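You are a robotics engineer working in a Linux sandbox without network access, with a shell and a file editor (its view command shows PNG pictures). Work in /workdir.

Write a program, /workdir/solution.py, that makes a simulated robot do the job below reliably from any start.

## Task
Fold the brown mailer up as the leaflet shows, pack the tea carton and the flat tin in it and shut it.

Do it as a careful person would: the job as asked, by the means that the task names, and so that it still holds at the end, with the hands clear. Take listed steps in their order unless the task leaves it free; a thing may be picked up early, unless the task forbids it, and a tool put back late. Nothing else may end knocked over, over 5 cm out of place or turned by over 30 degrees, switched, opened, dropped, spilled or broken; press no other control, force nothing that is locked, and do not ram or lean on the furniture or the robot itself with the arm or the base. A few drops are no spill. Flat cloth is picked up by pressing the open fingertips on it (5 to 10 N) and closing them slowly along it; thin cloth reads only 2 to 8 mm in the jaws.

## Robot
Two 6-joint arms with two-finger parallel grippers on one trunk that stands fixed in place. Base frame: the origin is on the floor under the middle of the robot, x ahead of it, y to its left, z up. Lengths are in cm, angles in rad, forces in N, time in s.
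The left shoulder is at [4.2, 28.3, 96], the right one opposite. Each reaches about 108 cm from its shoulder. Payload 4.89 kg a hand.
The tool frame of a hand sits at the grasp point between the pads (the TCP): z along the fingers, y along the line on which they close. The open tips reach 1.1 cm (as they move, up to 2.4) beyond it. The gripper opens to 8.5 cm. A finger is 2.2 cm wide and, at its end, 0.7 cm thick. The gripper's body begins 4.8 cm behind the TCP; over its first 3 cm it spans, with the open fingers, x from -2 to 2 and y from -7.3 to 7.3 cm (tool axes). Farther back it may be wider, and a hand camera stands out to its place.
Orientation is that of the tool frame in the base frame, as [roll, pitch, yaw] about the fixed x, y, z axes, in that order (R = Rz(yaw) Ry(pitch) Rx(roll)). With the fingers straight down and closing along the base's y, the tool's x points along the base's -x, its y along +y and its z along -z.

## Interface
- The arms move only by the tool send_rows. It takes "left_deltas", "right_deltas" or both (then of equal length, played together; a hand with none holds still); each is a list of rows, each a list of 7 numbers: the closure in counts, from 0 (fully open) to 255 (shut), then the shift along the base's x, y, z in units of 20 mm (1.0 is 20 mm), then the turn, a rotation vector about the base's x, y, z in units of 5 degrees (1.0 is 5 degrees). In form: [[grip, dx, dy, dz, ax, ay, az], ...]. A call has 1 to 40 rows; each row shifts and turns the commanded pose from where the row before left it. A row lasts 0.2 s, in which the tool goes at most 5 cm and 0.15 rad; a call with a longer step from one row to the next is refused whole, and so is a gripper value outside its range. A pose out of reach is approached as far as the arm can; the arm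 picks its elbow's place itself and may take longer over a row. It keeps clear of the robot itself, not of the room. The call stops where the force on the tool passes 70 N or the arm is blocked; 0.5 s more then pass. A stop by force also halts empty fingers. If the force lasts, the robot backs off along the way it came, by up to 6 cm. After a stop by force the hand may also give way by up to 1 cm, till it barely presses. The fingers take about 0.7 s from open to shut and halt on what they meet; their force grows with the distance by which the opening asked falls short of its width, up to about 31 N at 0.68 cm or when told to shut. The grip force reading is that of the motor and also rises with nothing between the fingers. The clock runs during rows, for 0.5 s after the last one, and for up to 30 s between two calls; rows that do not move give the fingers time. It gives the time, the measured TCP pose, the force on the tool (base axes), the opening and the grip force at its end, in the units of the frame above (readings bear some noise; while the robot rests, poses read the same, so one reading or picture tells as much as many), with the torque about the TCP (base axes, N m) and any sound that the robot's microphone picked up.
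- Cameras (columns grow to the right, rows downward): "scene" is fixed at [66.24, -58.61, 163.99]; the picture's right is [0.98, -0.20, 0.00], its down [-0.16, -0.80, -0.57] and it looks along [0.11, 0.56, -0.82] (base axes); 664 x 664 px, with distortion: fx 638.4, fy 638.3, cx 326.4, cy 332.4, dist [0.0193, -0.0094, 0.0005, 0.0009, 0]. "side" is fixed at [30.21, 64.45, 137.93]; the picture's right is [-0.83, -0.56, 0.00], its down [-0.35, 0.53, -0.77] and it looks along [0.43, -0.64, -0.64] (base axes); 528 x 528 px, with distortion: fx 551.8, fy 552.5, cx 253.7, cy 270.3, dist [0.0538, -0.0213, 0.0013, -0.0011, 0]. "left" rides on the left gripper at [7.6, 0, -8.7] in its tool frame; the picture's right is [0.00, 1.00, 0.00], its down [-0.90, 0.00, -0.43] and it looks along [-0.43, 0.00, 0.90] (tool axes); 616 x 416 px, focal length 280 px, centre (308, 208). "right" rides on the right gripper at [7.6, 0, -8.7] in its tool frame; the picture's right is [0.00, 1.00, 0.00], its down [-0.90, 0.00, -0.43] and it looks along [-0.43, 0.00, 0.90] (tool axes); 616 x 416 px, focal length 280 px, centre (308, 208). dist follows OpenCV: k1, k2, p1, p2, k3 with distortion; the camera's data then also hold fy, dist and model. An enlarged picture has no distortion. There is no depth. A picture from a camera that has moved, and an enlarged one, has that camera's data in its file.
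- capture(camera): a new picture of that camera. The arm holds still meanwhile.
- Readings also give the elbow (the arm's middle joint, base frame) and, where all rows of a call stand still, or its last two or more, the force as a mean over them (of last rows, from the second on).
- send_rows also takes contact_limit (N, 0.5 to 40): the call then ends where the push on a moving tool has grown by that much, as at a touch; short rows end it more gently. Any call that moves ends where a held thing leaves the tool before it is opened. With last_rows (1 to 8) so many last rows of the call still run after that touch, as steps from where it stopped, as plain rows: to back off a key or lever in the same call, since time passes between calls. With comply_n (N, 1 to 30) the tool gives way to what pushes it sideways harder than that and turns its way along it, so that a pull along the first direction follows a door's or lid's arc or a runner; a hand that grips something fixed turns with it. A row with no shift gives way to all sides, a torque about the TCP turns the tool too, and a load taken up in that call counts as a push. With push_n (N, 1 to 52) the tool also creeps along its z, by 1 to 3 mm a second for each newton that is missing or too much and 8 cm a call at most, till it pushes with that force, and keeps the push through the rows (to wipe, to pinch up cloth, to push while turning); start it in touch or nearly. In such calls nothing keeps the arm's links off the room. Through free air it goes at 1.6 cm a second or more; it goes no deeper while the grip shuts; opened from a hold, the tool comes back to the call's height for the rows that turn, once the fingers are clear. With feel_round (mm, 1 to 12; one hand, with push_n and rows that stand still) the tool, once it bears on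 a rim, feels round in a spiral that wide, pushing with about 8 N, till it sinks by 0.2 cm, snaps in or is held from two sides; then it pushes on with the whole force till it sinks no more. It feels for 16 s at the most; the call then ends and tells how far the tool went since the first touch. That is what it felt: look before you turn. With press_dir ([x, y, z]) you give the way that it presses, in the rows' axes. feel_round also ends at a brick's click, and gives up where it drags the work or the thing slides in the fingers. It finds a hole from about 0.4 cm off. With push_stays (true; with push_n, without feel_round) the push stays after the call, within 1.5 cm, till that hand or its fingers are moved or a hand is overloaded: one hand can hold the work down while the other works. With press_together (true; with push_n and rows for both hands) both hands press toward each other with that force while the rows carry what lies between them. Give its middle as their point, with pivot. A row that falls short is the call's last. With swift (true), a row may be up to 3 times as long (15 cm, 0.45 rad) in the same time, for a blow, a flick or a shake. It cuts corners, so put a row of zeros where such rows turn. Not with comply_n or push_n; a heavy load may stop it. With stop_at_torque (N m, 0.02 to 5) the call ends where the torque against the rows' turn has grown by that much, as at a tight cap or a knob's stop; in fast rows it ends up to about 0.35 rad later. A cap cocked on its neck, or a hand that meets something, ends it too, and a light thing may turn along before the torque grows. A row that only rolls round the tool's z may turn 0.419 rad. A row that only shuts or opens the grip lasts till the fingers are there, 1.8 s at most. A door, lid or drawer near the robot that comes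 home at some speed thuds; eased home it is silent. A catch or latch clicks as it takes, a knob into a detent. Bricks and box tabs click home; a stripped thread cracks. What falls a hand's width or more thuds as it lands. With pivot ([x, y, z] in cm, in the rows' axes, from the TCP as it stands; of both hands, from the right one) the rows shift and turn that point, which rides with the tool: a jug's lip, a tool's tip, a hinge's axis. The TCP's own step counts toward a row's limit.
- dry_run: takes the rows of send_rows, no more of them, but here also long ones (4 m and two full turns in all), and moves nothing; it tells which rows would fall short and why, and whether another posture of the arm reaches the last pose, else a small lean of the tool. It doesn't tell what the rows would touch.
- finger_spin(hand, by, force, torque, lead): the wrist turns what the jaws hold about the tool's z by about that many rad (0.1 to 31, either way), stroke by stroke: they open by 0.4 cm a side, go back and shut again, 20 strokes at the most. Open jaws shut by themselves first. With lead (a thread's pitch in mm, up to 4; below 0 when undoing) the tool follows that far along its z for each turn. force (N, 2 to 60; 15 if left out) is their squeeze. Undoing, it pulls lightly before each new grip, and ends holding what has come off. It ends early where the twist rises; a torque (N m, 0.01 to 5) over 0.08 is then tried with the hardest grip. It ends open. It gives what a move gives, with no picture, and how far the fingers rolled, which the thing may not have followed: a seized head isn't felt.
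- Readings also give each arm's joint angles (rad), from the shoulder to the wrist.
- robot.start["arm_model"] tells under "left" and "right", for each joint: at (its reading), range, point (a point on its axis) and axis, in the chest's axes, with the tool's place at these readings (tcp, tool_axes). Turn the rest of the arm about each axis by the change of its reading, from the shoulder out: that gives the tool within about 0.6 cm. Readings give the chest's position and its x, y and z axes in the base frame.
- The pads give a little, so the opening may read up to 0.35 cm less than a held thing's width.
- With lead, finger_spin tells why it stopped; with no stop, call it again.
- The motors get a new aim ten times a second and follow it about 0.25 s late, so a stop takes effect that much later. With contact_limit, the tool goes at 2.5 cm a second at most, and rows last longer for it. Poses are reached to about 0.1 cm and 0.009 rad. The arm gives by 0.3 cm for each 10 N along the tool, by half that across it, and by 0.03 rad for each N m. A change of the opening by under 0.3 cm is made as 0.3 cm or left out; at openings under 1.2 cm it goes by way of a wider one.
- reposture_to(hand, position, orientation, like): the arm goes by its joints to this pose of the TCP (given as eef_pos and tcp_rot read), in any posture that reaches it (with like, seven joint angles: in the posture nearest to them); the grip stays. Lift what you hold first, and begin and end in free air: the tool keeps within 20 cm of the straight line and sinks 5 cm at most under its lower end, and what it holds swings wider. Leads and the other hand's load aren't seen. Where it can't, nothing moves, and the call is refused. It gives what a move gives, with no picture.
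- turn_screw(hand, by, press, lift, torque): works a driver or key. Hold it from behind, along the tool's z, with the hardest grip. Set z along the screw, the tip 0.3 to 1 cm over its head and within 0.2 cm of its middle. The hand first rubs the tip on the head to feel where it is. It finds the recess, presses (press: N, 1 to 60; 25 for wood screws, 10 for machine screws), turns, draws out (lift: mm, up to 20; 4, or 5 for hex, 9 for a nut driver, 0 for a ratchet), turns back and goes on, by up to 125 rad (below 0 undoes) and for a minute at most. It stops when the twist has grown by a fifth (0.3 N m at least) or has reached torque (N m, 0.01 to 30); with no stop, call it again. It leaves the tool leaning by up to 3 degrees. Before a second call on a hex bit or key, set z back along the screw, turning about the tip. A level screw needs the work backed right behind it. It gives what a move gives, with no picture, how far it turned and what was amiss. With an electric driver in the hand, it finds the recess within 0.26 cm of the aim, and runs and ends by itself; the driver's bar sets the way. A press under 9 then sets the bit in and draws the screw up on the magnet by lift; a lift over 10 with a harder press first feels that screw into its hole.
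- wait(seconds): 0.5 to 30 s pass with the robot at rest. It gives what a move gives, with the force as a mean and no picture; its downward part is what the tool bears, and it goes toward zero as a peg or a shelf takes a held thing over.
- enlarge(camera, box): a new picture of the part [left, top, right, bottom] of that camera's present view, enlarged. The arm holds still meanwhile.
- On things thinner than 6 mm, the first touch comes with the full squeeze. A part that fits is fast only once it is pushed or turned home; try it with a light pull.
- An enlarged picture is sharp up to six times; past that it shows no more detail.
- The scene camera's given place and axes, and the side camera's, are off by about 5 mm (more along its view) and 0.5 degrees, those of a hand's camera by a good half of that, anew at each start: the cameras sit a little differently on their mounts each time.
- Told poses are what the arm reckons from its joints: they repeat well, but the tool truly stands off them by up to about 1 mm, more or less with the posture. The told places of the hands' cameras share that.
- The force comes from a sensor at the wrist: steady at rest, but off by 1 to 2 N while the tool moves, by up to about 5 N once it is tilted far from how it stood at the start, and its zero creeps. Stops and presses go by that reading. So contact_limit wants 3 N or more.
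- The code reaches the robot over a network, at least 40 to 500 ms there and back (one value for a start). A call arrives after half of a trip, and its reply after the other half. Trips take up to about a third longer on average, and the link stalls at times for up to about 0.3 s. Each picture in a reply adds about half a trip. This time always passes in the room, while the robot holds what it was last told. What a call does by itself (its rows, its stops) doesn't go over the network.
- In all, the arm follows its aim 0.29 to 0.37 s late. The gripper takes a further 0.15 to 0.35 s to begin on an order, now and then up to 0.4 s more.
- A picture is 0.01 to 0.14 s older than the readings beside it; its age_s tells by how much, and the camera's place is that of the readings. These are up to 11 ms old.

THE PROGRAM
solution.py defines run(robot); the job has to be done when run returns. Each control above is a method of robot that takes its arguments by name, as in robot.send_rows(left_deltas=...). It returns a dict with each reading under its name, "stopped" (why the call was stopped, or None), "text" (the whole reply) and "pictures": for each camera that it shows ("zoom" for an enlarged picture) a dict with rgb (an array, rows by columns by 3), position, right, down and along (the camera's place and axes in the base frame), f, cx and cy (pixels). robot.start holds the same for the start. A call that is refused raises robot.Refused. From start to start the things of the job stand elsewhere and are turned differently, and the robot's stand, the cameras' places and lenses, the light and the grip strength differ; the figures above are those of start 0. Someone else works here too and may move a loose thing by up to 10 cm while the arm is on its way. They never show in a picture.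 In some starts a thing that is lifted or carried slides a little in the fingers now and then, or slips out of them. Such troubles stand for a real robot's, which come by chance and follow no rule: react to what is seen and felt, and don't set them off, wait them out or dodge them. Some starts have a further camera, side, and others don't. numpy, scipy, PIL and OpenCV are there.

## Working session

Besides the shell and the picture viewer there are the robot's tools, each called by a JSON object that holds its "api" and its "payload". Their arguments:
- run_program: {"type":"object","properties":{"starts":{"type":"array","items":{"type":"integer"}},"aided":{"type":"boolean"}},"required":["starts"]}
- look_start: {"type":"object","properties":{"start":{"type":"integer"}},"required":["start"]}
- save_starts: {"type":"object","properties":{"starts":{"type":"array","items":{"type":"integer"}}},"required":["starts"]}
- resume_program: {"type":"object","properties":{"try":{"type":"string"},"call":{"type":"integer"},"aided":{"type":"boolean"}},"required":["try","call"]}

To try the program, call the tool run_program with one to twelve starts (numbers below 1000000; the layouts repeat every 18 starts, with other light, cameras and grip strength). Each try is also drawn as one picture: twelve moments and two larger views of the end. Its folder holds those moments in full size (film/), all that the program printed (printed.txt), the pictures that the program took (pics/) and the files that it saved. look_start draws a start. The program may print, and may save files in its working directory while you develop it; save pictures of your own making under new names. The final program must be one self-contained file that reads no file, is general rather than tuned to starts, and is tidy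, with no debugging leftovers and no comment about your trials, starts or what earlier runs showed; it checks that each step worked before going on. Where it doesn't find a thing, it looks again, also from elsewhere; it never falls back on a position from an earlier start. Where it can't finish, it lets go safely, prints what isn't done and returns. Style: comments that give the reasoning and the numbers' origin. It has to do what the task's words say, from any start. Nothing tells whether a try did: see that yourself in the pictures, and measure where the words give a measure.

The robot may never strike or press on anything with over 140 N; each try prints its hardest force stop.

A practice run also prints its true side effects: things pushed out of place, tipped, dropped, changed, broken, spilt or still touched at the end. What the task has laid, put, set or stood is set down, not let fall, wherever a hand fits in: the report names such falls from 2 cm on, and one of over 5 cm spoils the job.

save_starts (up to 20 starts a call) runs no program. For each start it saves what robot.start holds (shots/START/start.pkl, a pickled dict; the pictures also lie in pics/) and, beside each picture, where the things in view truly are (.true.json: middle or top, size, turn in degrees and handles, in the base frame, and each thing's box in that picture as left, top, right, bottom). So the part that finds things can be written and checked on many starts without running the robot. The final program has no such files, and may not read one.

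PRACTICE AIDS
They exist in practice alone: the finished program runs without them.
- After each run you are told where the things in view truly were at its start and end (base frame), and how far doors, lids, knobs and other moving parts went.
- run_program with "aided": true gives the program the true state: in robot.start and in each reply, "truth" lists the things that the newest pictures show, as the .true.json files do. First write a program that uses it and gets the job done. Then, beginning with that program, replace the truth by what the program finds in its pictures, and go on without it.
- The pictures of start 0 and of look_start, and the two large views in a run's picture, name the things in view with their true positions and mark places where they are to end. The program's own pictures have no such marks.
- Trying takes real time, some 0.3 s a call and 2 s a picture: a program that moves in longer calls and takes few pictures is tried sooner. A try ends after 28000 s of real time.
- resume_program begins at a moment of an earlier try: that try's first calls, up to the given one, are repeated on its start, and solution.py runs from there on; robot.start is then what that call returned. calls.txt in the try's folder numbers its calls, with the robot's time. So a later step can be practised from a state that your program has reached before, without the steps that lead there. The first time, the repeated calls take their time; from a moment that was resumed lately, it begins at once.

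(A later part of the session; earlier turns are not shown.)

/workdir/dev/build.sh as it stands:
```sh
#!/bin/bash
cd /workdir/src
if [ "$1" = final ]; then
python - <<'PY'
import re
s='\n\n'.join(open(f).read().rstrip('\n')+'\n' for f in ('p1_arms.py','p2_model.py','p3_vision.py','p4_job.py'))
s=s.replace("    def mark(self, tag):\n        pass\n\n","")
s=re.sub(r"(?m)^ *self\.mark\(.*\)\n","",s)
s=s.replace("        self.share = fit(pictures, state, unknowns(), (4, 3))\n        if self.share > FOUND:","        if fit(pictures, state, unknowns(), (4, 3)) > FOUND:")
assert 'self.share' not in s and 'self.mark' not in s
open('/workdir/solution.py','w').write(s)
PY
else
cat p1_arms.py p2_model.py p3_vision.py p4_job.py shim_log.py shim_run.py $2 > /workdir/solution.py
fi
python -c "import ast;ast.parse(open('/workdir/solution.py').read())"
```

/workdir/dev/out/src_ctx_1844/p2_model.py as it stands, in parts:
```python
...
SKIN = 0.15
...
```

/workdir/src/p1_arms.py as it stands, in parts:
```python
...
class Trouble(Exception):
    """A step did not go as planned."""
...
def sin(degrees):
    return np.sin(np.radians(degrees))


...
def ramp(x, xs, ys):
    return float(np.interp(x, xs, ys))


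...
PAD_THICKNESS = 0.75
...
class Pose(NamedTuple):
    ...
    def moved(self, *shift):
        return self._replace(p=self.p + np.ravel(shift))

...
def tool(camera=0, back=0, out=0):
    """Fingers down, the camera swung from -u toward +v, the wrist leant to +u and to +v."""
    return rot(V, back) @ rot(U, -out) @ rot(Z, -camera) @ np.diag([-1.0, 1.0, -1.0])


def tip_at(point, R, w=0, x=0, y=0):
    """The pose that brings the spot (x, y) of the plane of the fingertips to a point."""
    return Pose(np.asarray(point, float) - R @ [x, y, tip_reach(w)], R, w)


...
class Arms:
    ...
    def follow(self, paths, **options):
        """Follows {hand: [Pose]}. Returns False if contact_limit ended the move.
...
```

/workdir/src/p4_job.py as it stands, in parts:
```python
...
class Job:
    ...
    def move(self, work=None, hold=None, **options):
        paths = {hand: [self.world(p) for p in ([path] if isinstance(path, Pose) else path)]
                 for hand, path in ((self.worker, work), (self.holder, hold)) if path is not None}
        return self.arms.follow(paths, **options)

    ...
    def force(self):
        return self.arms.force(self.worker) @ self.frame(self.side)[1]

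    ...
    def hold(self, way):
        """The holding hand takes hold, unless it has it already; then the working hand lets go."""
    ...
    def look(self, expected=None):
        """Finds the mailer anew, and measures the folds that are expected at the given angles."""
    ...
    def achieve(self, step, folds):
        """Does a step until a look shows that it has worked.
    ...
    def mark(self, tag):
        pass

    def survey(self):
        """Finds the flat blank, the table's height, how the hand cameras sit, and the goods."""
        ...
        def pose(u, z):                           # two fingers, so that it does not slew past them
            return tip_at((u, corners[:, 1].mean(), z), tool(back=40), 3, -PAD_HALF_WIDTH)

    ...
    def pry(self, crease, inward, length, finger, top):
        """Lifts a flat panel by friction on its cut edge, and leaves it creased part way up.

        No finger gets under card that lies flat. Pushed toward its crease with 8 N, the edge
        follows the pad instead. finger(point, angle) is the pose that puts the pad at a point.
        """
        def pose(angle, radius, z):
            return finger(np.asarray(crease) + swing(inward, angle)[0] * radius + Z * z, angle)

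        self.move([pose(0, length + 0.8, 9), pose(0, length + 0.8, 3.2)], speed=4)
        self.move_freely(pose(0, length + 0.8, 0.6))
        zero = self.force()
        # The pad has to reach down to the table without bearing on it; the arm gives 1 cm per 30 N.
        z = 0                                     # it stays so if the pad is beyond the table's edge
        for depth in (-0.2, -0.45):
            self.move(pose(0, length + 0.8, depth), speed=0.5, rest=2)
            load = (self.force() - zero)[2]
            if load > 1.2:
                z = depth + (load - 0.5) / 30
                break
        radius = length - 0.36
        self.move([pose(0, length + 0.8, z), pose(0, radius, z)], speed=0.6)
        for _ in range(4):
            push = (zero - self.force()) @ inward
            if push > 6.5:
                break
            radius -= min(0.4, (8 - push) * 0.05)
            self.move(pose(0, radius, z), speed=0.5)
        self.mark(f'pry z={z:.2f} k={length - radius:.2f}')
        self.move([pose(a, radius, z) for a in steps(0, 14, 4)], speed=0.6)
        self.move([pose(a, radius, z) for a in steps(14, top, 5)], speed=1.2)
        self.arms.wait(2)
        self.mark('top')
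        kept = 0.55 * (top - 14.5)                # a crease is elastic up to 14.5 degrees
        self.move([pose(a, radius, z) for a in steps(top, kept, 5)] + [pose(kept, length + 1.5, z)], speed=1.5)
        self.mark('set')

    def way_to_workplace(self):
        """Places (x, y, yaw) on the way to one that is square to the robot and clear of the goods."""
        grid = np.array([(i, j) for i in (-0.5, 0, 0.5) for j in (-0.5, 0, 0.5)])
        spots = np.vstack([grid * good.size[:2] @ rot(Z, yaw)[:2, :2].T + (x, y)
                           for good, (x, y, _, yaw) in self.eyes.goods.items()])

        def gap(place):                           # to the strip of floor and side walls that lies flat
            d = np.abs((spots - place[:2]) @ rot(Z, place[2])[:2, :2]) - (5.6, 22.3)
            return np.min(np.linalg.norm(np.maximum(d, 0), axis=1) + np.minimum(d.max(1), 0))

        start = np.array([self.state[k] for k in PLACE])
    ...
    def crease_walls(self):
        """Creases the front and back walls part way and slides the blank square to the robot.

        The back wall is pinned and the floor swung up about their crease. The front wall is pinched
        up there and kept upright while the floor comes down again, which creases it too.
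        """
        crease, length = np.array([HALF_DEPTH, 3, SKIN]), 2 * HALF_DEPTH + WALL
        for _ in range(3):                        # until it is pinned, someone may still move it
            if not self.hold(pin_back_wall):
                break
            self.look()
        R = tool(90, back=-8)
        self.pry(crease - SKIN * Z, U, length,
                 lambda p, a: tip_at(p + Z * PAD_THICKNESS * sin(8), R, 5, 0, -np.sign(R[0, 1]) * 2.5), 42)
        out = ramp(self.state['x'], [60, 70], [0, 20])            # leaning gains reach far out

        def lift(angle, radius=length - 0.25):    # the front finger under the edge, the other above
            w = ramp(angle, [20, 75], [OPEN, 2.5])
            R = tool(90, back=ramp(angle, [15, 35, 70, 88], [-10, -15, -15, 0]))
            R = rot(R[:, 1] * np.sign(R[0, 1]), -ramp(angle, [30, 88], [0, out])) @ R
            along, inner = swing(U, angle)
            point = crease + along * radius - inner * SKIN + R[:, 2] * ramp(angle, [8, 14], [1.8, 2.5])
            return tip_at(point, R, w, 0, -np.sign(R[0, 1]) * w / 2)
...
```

{"api": "run_program", "payload": {"starts": [96,123,119], "aided": true}}

```text
start 96: the program ran to its end; ended at 714 s after 314 calls; force stops 0; side effects: none; picture: runs/032_start96/film.png
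truly, at the start (base frame, cm): brown mailer middle [55.0, -3.1, 74.1], turned -74.0 degrees; tea carton middle [54.1, 31.9, 75.0], turned -71.0 degrees; brown mailer inside top [55.4, -3.0, 74.3], turned -74.0 degrees; flat tin middle [55.7, -34.0, 74.9], turned 17.0 degrees; brown mailer right inner wall middle [60.3, -21.6, 74.1], turned to 0.0 degrees (shut 90.0, open 0.0); brown mailer right wall top middle [59.4, -18.3, 74.1], turned to 0.0 degrees (shut 90.0, open 0.0); brown mailer right outer wall middle [58.4, -14.9, 74.1], turned to -0.0 degrees (shut 90.0, open 0.0); brown mailer right back ear middle [66.3, -11.5, 74.1], turned to 0.0 degrees (shut 90.0, open 0.0); brown mailer right front ear middle [49.9, -16.3, 74.1], turned to -0.0 degrees (shut 90.0, open 0.0); brown mailer right lid wing middle [74.4, -8.2, 74.1], turned to 0.0 degrees (shut 90.0, open 0.0); brown mailer left inner wall middle [49.7, 15.3, 74.1], turned to 0.0 degrees (shut 90.0, open 0.0); brown mailer left back ear middle [60.1, 10.0, 74.1], turned to 0.0 degrees (shut 90.0, open 0.0); brown mailer left lid wing middle [68.7, 11.5, 74.1], turned to 0.0 degrees (shut 90.0, open 0.0); brown mailer back wall middle [63.4, -0.7, 74.1], turned to -0.0 degrees (shut 90.0, open 0.0); brown mailer left wall top middle [50.6, 12.0, 74.1], turned to 0.0 degrees (shut 90.0, open 0.0); brown mailer front wall middle [46.7, -5.6, 74.1], turned to 0.0 degrees (shut 90.0, open 0.0)
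truly, at the end (base frame, cm): brown mailer middle [53.4, -1.2, 74.1], turned -89.0 degrees; tea carton middle [53.3, -0.5, 75.3], turned -87.0 degrees; brown mailer inside top [53.8, -1.2, 74.3], turned -89.0 degrees; flat tin middle [54.2, -1.2, 77.2], turned 2.0 degrees; brown mailer right wall top middle [53.6, -10.0, 80.4], turned to 92.6 degrees (shut 90.0, open 0.0); brown mailer right outer wall middle [53.6, -10.3, 77.3], turned to 89.6 degrees (shut 90.0, open 0.0); brown mailer left wall top middle [53.2, 7.6, 80.4], turned to 91.1 degrees (shut 90.0, open 0.0); brown mailer right back ear middle [56.6, -9.9, 77.1], turned to 89.5 degrees (shut 90.0, open 0.0); brown mailer right lid wing middle [53.7, -9.1, 77.9], turned to 91.8 degrees (shut 90.0, open 0.0); brown mailer right inner wall middle [53.6, -9.6, 77.3], turned to 86.7 degrees (shut 90.0, open 0.0); brown mailer right front ear middle [50.5, -10.0, 77.2], turned to 89.5 degrees (shut 90.0, open 0.0); brown mailer left outer wall middle [53.2, 7.9, 77.3], turned to 89.6 degrees (shut 90.0, open 0.0); brown mailer left back ear middle [56.2, 7.6, 77.1], turned to 89.5 degrees (shut 90.0, open 0.0); brown mailer left lid wing middle [53.3, 6.8, 77.9], turned to 89.9 degrees (shut 90.0, open 0.0); brown mailer left inner wall middle [53.2, 7.2, 77.3], turned to 88.3 degrees (shut 90.0, open 0.0); brown mailer left front ear middle [50.1, 7.5, 77.2], turned to 89.5 degrees (shut 90.0, open 0.0)
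truly, parts that move: brown mailer right inner wall turns from 90 (shut) to 0 (open) degrees: 0 at the start, 0 to 109.2 on the way, 86.7 at the end; brown mailer right wall top turns from 90 (shut) to 0 (open) degrees: 0 at the start, -0.5 to 98.6 on the way, 92.6 at the end; brown mailer right outer wall turns from 90 (shut) to 0 (open) degrees: -0 at the start, -0 to 90.4 on the way, 89.6 at the end; brown mailer right back ear turns from 90 (shut) to 0 (open) degrees: 0 at the start, -29.9 to 155.2 on the way, 89.5 at the end; brown mailer right front ear turns from 90 (shut) to 0 (open) degrees: -0 at the start, -41.6 to 143.4 on the way, 89.5 at the end; brown mailer right lid wing turns from 90 (shut) to 0 (open) degrees: 0 at the start, 0 to 159.3 on the way, 91.8 at the end; brown mailer left inner wall turns from 90 (shut) to 0 (open) degrees: 0 at the start, 0 to 108.6 on the way, 88.3 at the end; brown mailer left back ear turns from 90 (shut) to 0 (open) degrees: 0 at the start, -29.9 to 148.5 on the way, 89.5 at the end
The mailer is folded, packed and shut.

start 123: the program ran to its end; ended at 880 s after 359 calls; force stops 0; side effects: none; picture: runs/032_start123/film.png
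truly, at the start (base frame, cm): brown mailer middle [60.3, -3.0, 74.1], turned -99.0 degrees; tea carton middle [66.2, 34.7, 75.0], turned -158.0 degrees; brown mailer inside top [60.7, -3.1, 74.3], turned -99.0 degrees; flat tin middle [62.1, -36.3, 74.9], turned 176.0 degrees; brown mailer left inner wall middle [63.3, 15.9, 74.1], turned to 0.0 degrees (shut 90.0, open 0.0); brown mailer left wall top middle [62.8, 12.5, 74.1], turned to 0.0 degrees (shut 90.0, open 0.0); brown mailer left outer wall middle [62.2, 9.0, 74.1], turned to -0.0 degrees (shut 90.0, open 0.0); brown mailer left back ear middle [70.5, 6.6, 74.1], turned to 0.0 degrees (shut 90.0, open 0.0); brown mailer left front ear middle [53.6, 9.4, 74.1], turned to -0.0 degrees (shut 90.0, open 0.0); brown mailer right inner wall middle [57.2, -22.0, 74.1], turned to 0.0 degrees (shut 90.0, open 0.0); brown mailer left lid wing middle [79.0, 4.3, 74.1], turned to 0.0 degrees (shut 90.0, open 0.0); brown mailer right wall top middle [57.8, -18.6, 74.1], turned to 0.0 degrees (shut 90.0, open 0.0); brown mailer right outer wall middle [58.3, -15.1, 74.1], turned to -0.0 degrees (shut 90.0, open 0.0); brown mailer right front ear middle [50.0, -12.7, 74.1], turned to -0.0 degrees (shut 90.0, open 0.0); brown mailer right back ear middle [66.9, -15.5, 74.1], turned to 0.0 degrees (shut 90.0, open 0.0); brown mailer back wall middle [68.9, -4.4, 74.1], turned to -0.0 degrees (shut 90.0, open 0.0)
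truly, at the end (base frame, cm): brown mailer middle [58.2, -0.2, 74.1], turned -92.0 degrees; tea carton middle [58.6, 0.8, 75.3], turned 89.0 degrees; brown mailer inside top [58.6, -0.2, 74.3], turned -92.0 degrees; flat tin middle [58.9, 0.1, 77.2], turned 178.0 degrees; brown mailer right wall top middle [57.9, -9.0, 80.4], turned to 92.0 degrees (shut 90.0, open 0.0); brown mailer left wall top middle [58.6, 8.5, 80.5], turned to 89.1 degrees (shut 90.0, open 0.0); brown mailer right outer wall middle [57.9, -9.3, 77.3], turned to 89.6 degrees (shut 90.0, open 0.0); brown mailer right back ear middle [60.9, -9.1, 77.1], turned to 89.5 degrees (shut 90.0, open 0.0); brown mailer left outer wall middle [58.6, 8.9, 77.3], turned to 89.6 degrees (shut 90.0, open 0.0); brown mailer right inner wall middle [57.9, -8.6, 77.3], turned to 87.4 degrees (shut 90.0, open 0.0); brown mailer right lid wing middle [58.0, -8.1, 77.9], turned to 92.4 degrees (shut 90.0, open 0.0); brown mailer right front ear middle [54.7, -8.9, 77.2], turned to 89.5 degrees (shut 90.0, open 0.0); brown mailer left back ear middle [61.6, 8.4, 77.1], turned to 89.5 degrees (shut 90.0, open 0.0); brown mailer left inner wall middle [58.6, 8.2, 77.4], turned to 90.2 degrees (shut 90.0, open 0.0); brown mailer left lid wing middle [58.7, 7.7, 77.9], turned to 90.9 degrees (shut 90.0, open 0.0); brown mailer left front ear middle [55.5, 8.7, 77.2], turned to 89.5 degrees (shut 90.0, open 0.0)
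truly, parts that move: brown mailer left inner wall turns from 90 (shut) to 0 (open) degrees: 0 at the start, 0 to 110.1 on the way, 90.2 at the end; brown mailer left wall top turns from 90 (shut) to 0 (open) degrees: 0 at the start, -0.4 to 99 on the way, 89.1 at the end; brown mailer left outer wall turns from 90 (shut) to 0 (open) degrees: -0 at the start, -0 to 90.4 on the way, 89.6 at the end; brown mailer left back ear turns from 90 (shut) to 0 (open) degrees: 0 at the start, -49.7 to 153 on the way, 89.5 at the end; brown mailer left front ear turns from 90 (shut) to 0 (open) degrees: -0 at the start, -32.8 to 145.3 on the way, 89.5 at the end; brown mailer right inner wall turns from 90 (shut) to 0 (open) degrees: 0 at the start, 0 to 108.4 on the way, 87.4 at the end; brown mailer left lid wing turns from 90 (shut) to 0 (open) degrees: 0 at the start, 0 to 157 on the way, 90.9 at the end; brown mailer right wall top turns from 90 (shut) to 0 (open) degrees: 0 at the start, -0.6 to 99.3 on the way, 92 at the end
crease_walls: there is no card in the jaws
crease_walls: the front wall is at 1 degrees
lay_tea: the tea carton has been moved
The mailer is folded, packed and shut.

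start 119: the program ran to its end; ended at 228 s after 113 calls; force stops 0; side effects: none; picture: runs/032_start119/film.png
truly, at the start (base frame, cm): brown mailer middle [58.9, -9.8, 74.1], turned -83.0 degrees; tea carton middle [68.1, 33.9, 75.0], turned 32.0 degrees; brown mailer inside top [59.3, -9.7, 74.3], turned -83.0 degrees; flat tin middle [63.4, -38.1, 74.9], turned 90.0 degrees; brown mailer left inner wall middle [56.5, 9.2, 74.1], turned to 0.0 degrees (shut 90.0, open 0.0); brown mailer left wall top middle [56.9, 5.8, 74.1], turned to 0.0 degrees (shut 90.0, open 0.0); brown mailer right inner wall middle [61.3, -28.8, 74.1], turned to 0.0 degrees (shut 90.0, open 0.0); brown mailer left outer wall middle [57.4, 2.4, 74.1], turned to -0.0 degrees (shut 90.0, open 0.0); brown mailer right wall top middle [60.9, -25.4, 74.1], turned to 0.0 degrees (shut 90.0, open 0.0); brown mailer right outer wall middle [60.5, -21.9, 74.1], turned to -0.0 degrees (shut 90.0, open 0.0); brown mailer right front ear middle [51.8, -22.0, 74.1], turned to -0.0 degrees (shut 90.0, open 0.0); brown mailer left front ear middle [49.0, 0.3, 74.1], turned to -0.0 degrees (shut 90.0, open 0.0); brown mailer left back ear middle [66.0, 2.4, 74.1], turned to 0.0 degrees (shut 90.0, open 0.0); brown mailer right back ear middle [68.8, -19.8, 74.1], turned to 0.0 degrees (shut 90.0, open 0.0); brown mailer left lid wing middle [74.8, 2.6, 74.1], turned to 0.0 degrees (shut 90.0, open 0.0); brown mailer front wall middle [50.3, -10.9, 74.1], turned to -0.0 degrees (shut 90.0, open 0.0)
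truly, at the end (base frame, cm): brown mailer middle [59.5, -9.0, 74.2], turned -82.0 degrees; tea carton middle [68.1, 33.9, 75.0], turned 32.0 degrees; brown mailer inside top [59.9, -8.9, 74.3], turned -82.0 degrees; flat tin middle [63.4, -38.1, 74.9], turned 90.0 degrees; brown mailer right inner wall middle [62.2, -28.0, 74.2], turned to -0.0 degrees (shut 90.0, open 0.0); brown mailer right wall top middle [61.7, -24.6, 74.2], turned to -0.0 degrees (shut 90.0, open 0.0); brown mailer right outer wall middle [61.2, -21.1, 74.2], turned to -0.0 degrees (shut 90.0, open 0.0); brown mailer right front ear middle [52.6, -21.3, 74.2], turned to 0.0 degrees (shut 90.0, open 0.0); brown mailer right back ear middle [69.6, -18.9, 74.2], turned to 0.1 degrees (shut 90.0, open 0.0); brown mailer left inner wall middle [56.8, 10.0, 74.2], turned to -0.0 degrees (shut 90.0, open 0.0); brown mailer front wall middle [50.9, -10.2, 74.2], turned to -0.0 degrees (shut 90.0, open 0.0); brown mailer right lid wing middle [78.1, -16.7, 74.2], turned to 0.1 degrees (shut 90.0, open 0.0); brown mailer left wall top middle [57.3, 6.6, 74.2], turned to -0.0 degrees (shut 90.0, open 0.0); brown mailer back wall middle [68.1, -7.8, 74.2], turned to -0.0 degrees (shut 90.0, open 0.0); brown mailer left outer wall middle [57.8, 3.1, 74.2], turned to -0.0 degrees (shut 90.0, open 0.0); brown mailer left back ear middle [66.4, 3.3, 74.2], turned to 0.0 degrees (shut 90.0, open 0.0)
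truly, parts that move: brown mailer left inner wall turns from 90 (shut) to 0 (open) degrees: 0 at the start, 0 to 0 on the way, -0 at the end; brown mailer left wall top turns from 90 (shut) to 0 (open) degrees: 0 at the start, 0 to 0 on the way, -0 at the end; brown mailer right inner wall turns from 90 (shut) to 0 (open) degrees: 0 at the start, 0 to 0 on the way, -0 at the end; brown mailer left outer wall turns from 90 (shut) to 0 (open) degrees: -0 at the start, -0 to -0 on the way, -0 at the end; brown mailer right wall top turns from 90 (shut) to 0 (open) degrees: 0 at the start, 0 to 0 on the way, -0 at the end; brown mailer right outer wall turns from 90 (shut) to 0 (open) degrees: -0 at the start, -0 to -0 on the way, -0 at the end; brown mailer right front ear turns from 90 (shut) to 0 (open) degrees: -0 at the start, -0 to -0 on the way, 0 at the end; brown mailer left front ear turns from 90 (shut) to 0 (open) degrees: -0 at the start, -0 to -0 on the way, -0 at the end
crease_walls: there is no card in the jaws
crease_walls: the front wall is at 4 degrees
crease_walls: there is no card in the jaws
crease_walls: the front wall is at 2 degrees
crease_walls: there is no card in the jaws
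crease_walls: the front wall is at 3 degrees
Giving up: the front wall does not stay folded. Not done: raise the front and back walls, turn the ears in, roll and lock the side walls, pack the tea carton, pack the flat tin, shut the lid
```

```bash
cd /workdir; head -32 runs/032_start119/log.txt | cut -c1-170; echo; head -20 runs/032_start123/log.txt | cut -c1-170; grep -n "pry\|shoved\|pushed\|good" runs/032_start96/log.txt | cut -c1-120; head -12 runs/029_start101/log.txt | cut -c1-170
```

```text
   STOP stopped in row 17 (left hand): the force on the tool changed by as much as was asked; the 
14 l touch: tip(-0.0 4.0 0.1) w0.00 F(0.2 -0.3 1.4) H0 box(0.0 0.0 0.1 0.0) 
   calibrate True {'x': np.float64(59.01), 'y': np.float64(-9.78), 'z': np.float64(74.0), 'yaw': np.float64(7.26)} {'left': [-0.12, -0.09, 0.02, -0.23, 0.14, -0.27], 'rig
   good tea carton [68.1 33.9 74.  31.4] err [ 0.   0.  -0.6]
   good flat tin [ 63.5 -38.1  74.   90.7] err [0.1 0.  0.7]
45 r LOOK n2 0.93 0s: at(59.0 -9.9 74.0 7.4)  box(-0.1 -0.1 -0.2 0.0) 
55 r pry z=0.00 k=0.46: tip(-9.1 3.1 0.5) w5.24 F(-8.1 1.1 1.1) H21 box(0.1 -0.1 -0.4 0.0) 
63 r top: tip(-4.5 3.0 11.7) w5.04 F(-0.8 0.1 -0.8) H21 box(0.1 -0.1 -0.2 0.0) 
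66 r set: tip(-10.1 3.0 5.3) w5.04 F(0.2 0.3 -0.5) H21 box(0.1 -0.1 -0.2 0.0) 
76 r pinch: tip(5.2 3.0 15.1) w0.00 F(0.3 0.0 0.1) H21 box(0.1 -0.1 -0.2 0.0) 
>> crease_walls: there is no card in the jaws
89 r LOOK n2 0.93 4s: at(59.2 -9.7 74.0 7.8) fw=4 box(0.0 -0.2 -0.0 0.0) 
>> crease_walls: the front wall is at 4 degrees
108 r LOOK n2 0.92 0s: at(59.3 -9.7 74.0 7.7) fw=3 l=-2 box(-0.0 -0.2 -0.0 0.0) 
121 r pry z=0.00 k=1.25: tip(-8.0 2.8 0.7) w5.04 F(-3.3 0.6 4.5) H25 box(-0.0 -0.2 0.3 0.0) 
129 r top: tip(-3.9 2.9 11.3) w4.96 F(-1.1 0.6 -0.4) H25 box(-0.0 -0.2 -0.0 0.0) 
131 r set: tip(-10.1 2.9 5.4) w4.96 F(-0.0 0.2 -0.3) H25 box(-0.0 -0.2 -0.0 0.0) 
141 r pinch: tip(5.3 2.9 15.0) w0.00 F(-0.1 0.4 0.0) H25 box(-0.0 -0.2 -0.0 0.0) 
>> crease_walls: there is no card in the jaws
154 r LOOK n2 0.96 4s: at(59.4 -9.4 74.0 8.0) fw=2 box(-0.0 -0.1 -0.2 0.0) 
>> crease_walls: the front wall is at 2 degrees
170 r LOOK n2 0.95 0s: at(59.4 -9.4 74.0 8.0) fw=3 box(-0.0 -0.1 -0.2 0.0) 
183 r pry z=0.00 k=1.41: tip(-7.9 3.0 0.7) w5.12 F(-4.2 0.6 4.0) H27 box(-0.0 -0.1 0.0 0.0) 
192 r top: tip(-3.7 3.0 11.2) w5.04 F(-0.6 0.3 -0.5) H27 box(-0.0 -0.1 -0.0 0.0) 
194 r set: tip(-10.1 3.0 5.4) w5.04 F(0.2 0.3 -0.1) H26 box(0.1 -0.1 -0.0 0.0) 
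203 r pinch: tip(5.3 3.0 15.1) w0.00 F(-0.1 -0.1 0.6) H26 box(0.1 -0.1 -0.0 0.0) 
>> crease_walls: there is no card in the jaws
215 r LOOK n2 0.96 4s: at(59.6 -9.1 74.0 8.3) fw=3 l=-2 box(-0.1 -0.1 -0.2 0.0) 
>> crease_walls: the front wall is at 3 degrees
>> Giving up: the front wall does not stay folded. Not done: raise the front and back walls, turn the ears in, roll and lock the side walls, pack the tea carton, pack the

   STOP stopped in row 19 (left hand): the force on the tool changed by as much as was asked; the 
15 l touch: tip(-0.1 3.9 -0.3) w0.00 F(0.9 0.0 1.6) H1 box(0.2 -0.3 0.2 0.0) 
   calibrate True {'x': np.float64(60.26), 'y': np.float64(-2.99), 'z': np.float64(73.95), 'yaw': np.float64(-9.19)} {'left': [-0.07, -0.11, -0.13, -0.2, -0.07, 0.2], 'ri
   good tea carton [66.2 34.7 73.9 22.8] err [-0.  -0.   0.8]
   good flat tin [ 62.2 -36.2  73.9 175.9] err [ 0.1  0.1 -0.1]
49 l LOOK n2 0.94 0s: at(60.2 -3.0 73.9 -9.3)  box(0.1 -0.0 0.1 0.0) 
64 l pry z=0.00 k=1.22: tip(-8.1 2.9 0.7) w5.12 F(-1.9 1.0 4.3) H27 box(0.1 -0.0 0.3 0.0) 
74 l top: tip(-3.9 2.9 11.2) w5.04 F(1.1 -0.2 0.0) H27 box(0.1 -0.0 0.1 0.0) 
76 l set: tip(-10.1 3.0 5.3) w5.08 F(0.8 -0.1 -0.2) H26 box(0.1 -0.0 0.1 0.0) 
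87 l pinch: tip(5.3 2.9 15.0) w0.00 F(1.1 -0.4 0.4) H26 box(0.1 -0.0 0.1 0.0) 
>> crease_walls: there is no card in the jaws
109 l LOOK n3 0.94 10s: at(60.4 -3.2 73.9 -9.6)  box(0.0 -0.1 0.3 0.0) 
>> crease_walls: the front wall is at 1 degrees
129 l LOOK n2 0.92 0s: at(60.4 -3.2 73.9 -9.6)  box(0.0 -0.1 0.5 0.0) 
139 l pry z=-0.15 k=0.36: tip(-9.1 2.9 0.4) w5.20 F(-7.3 0.8 3.0) H28 box(0.2 -0.1 0.6 0.0) 
147 l top: tip(-4.6 3.0 11.8) w5.16 F(-4.9 0.5 4.2) H26 box(1.5 -0.1 0.3 38.0) BW=38 FW=8 LOW=2 ROW=2
150 l set: tip(-10.1 2.9 5.3) w5.04 F(1.4 -0.3 -0.1) H26 box(0.4 -0.1 0.5 15.0) BW=15 LOW=3 ROW=3
161 l pinch: tip(5.3 2.9 15.1) w0.28 F(-0.9 0.8 2.5) H27 box(5.6 -0.1 0.5 87.0) BW=87 FW=3
177 l down: tip(-5.3 2.9 4.1) w0.28 F(0.9 -1.0 4.1) H1 box(0.3 -0.1 0.3 0.0) BW=46 ff29 tea(-0.6 38.4 1.1 22.0 0.0) fla(7.2 -32.3 1.0 -4.0 0.0)
196 l free: tip(-8.0 2.8 9.7) w3.00 F(1.9 0.1 0.0) H37 box(0.2 -0.2 0.0 0.0) BW=44 FW=65
4:   good tea carton [ 54.2  31.9  74.  109.5] err [0.1 0.  0.5]
5:   good flat tin [ 55.8 -33.8  74.   16.9] err [ 0.1  0.2 -0.1]
7:51 r pry z=0.03 k=0.36: tip(-9.1 2.9 0.5) w5.22 F(-8.0 1.2 0.9) H24 box(0.0 0.0 -0.1 0.0) 
33:293 r low shoved: tip(3.5 31.2 0.5) w4.00 F(0.3 0.2 0.4) H31 box(-0.1 0.1 0.3 0.0) BW=86 LFE=82 LBE=85 ff0 tea(2.0 -3
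34:   good flat tin [ 55.9 -28.4  74.  179.4] err [ 0.   0.2 -0.6]
35:307 r low pushed: tip(6.6 27.5 1.2) w3.03 F(0.6 -0.7 0.9) H30 box(-0.1 0.1 0.3 0.0) BW=86 LFE=82 LBE=85 RBE=86 ff0 te
36:332 r pry z=0.09 k=0.36: tip(0.1 23.3 0.0) w0.00 F(0.5 12.8 3.7) H24 box(-0.1 0.1 0.6 0.0) BW=86 LFE=82 LBE=85 RFE=82
47:415 l low shoved: tip(2.0 35.3 0.5) w4.07 F(-0.2 0.0 0.0) H0 box(-0.2 -0.1 -0.1 0.0) LFE=82 LBE=85 RWT=93 ff0 tea(2.8
48:   good tea carton [ 55.   29.2  74.  115. ] err [ 0.1  0.  -0. ]
49:436 l pry z=-0.08 k=0.36: tip(-0.2 23.1 0.0) w0.00 F(-1.5 10.0 2.2) H23 box(-0.2 -0.1 -0.5 0.0) BW=88 FW=88 LFE=82 LB
60:   good tea carton [ 55.   29.2  74.  114.9] err [ 0.1  0.  -0.1]
68:   good flat tin [ 65.4 -28.4  74.   -0.2] err [ 0.1  0.2 -0.2]
   STOP stopped in row 17 (left hand): the force on the tool changed by as much as was asked; the 
14 l touch: tip(0.1 4.0 0.2) w0.00 F(0.2 0.2 0.6) H1 box(0.1 -0.4 -0.1 0.0) 
   calibrate True {'x': np.float64(58.93), 'y': np.float64(-9.73), 'z': np.float64(73.98), 'yaw': np.float64(7.39)} {'left': [0.03, 0.06, 0.25, 0.14, -0.03, 0.01], 'right
   good tea carton [68.1 33.9 74.  31.3] err [-0.   0.  -0.7]
   good flat tin [ 63.5 -38.   74.   90.5] err [0.1 0.1 0.5]
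44 r LOOK n2 0.94 0s: at(58.9 -9.7 74.0 7.5)  box(-0.0 0.1 -0.3 0.0) 
52 r pry z=-0.20 k=0.36: tip(-9.1 3.0 0.1) w5.17 F(-5.8 -0.4 1.2) H21 box(0.1 0.1 -0.5 0.0) 
60 r top: tip(-4.5 2.9 11.6) w5.12 F(-2.3 -0.7 1.0) H20 box(1.5 0.1 -0.3 40.0) BW=39 FW=7
62 r set: tip(-10.0 2.9 5.1) w5.04 F(0.7 -0.3 0.7) H20 box(0.5 0.0 -0.3 16.0) BW=16
71 r pinch: tip(5.3 2.9 15.0) w0.28 F(-0.9 0.5 1.1) H20 box(5.5 0.1 -0.5 87.0) BW=87 FW=3
87 r down: tip(-5.3 2.9 3.9) w0.28 F(-0.3 0.9 2.0) H0 box(0.3 0.1 -0.3 0.0) BW=46 ff26 tea(14.8 -42.1 1.0 32.0 0.0) fla(0.7 28.7 0.9 0.0 0.0)
104 r free: tip(-7.9 2.9 9.6) w3.00 F(0.4 -0.1 0.6) H33 box(0.3 0.1 0.2 0.0) BW=44 FW=64
```

```bash
cd /workdir; python - <<'PY'
s=open('src/p4_job.py').read()
old=s[s.index("        # The pad has to reach down to the table without"):s.index("        radius = length - 0.36")]
new='''        # The pad has to reach down to the table without bearing on it; the arm gives 1 cm per 30 N.
        for z in (-0.2, -0.45):
            self.move(pose(0, length + 0.8, z), speed=0.5, rest=2)
            load = (self.force() - zero)[2]
            if load > 1.2:
                break
        else:
            self.move(pose(0, length + 0.8, 9))
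            return False
        z += (load - 0.5) / 30
'''
s=s.replace(old,new)
s=s.replace('''        follows the pad instead. finger(point, angle) is the pose that puts the pad at a point.
''','''        follows the pad instead. finger(point, angle) is the pose that puts the pad at a point.
        Returns False, with nothing done, if there is no table beside the edge.
''')
s=s.replace('''[pose(kept, length + 1.5, z)], speed=1.5)
        self.mark('set')
''','''[pose(kept, length + 1.5, z)], speed=1.5)
        self.mark('set')
        return True

    def drag(self, distance):
        """Draws the blank away from the robot with the hand that pins it."""
        way, last, way_out = self.holds[self.holder]
        last, *way_out = (pose.moved(U * distance) for pose in (last, *way_out))
        self.holds[self.holder] = way, last, way_out
        self.arms.follow({self.holder: [last]}, speed=0.5)
        self.state['x'] += distance
        self.mark('dragged')
''')
old=s[s.index("        for _ in range(3):                        # until it is pinned"):s.index("        out = ramp(self.state['x'], [60, 70]")]
new='''
        def finger(point, _):
            R = tool(90, back=-8)
            return tip_at(point + Z * PAD_THICKNESS * sin(8), R, 5, 0, -np.sign(R[0, 1]) * 2.5)

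        for _ in range(6):
            if not self.hold(pin_back_wall):      # until it is pinned, someone may still move it
                if self.pry(crease - SKIN * Z, U, length, finger, 42):
                    break
                self.drag(3)                      # off the table's edge
            self.look()
        else:
            raise Trouble('the blank does not lie clear of the edge of the table')
'''
s=s.replace(old,new)
open('src/p4_job.py','w').write(s)
PY
cat > src/hack.py <<'EOF'
def _run(robot):
    j=Job(robot); j.survey(); j.side = 1 if j.state['yaw'] < 0 else -1
    j.achieve(j.crease_walls, {'front wall': (63, 40), 'back wall': (45, 30)})
EOF
dev/build.sh x hack.py
```

```text
(no output)
```

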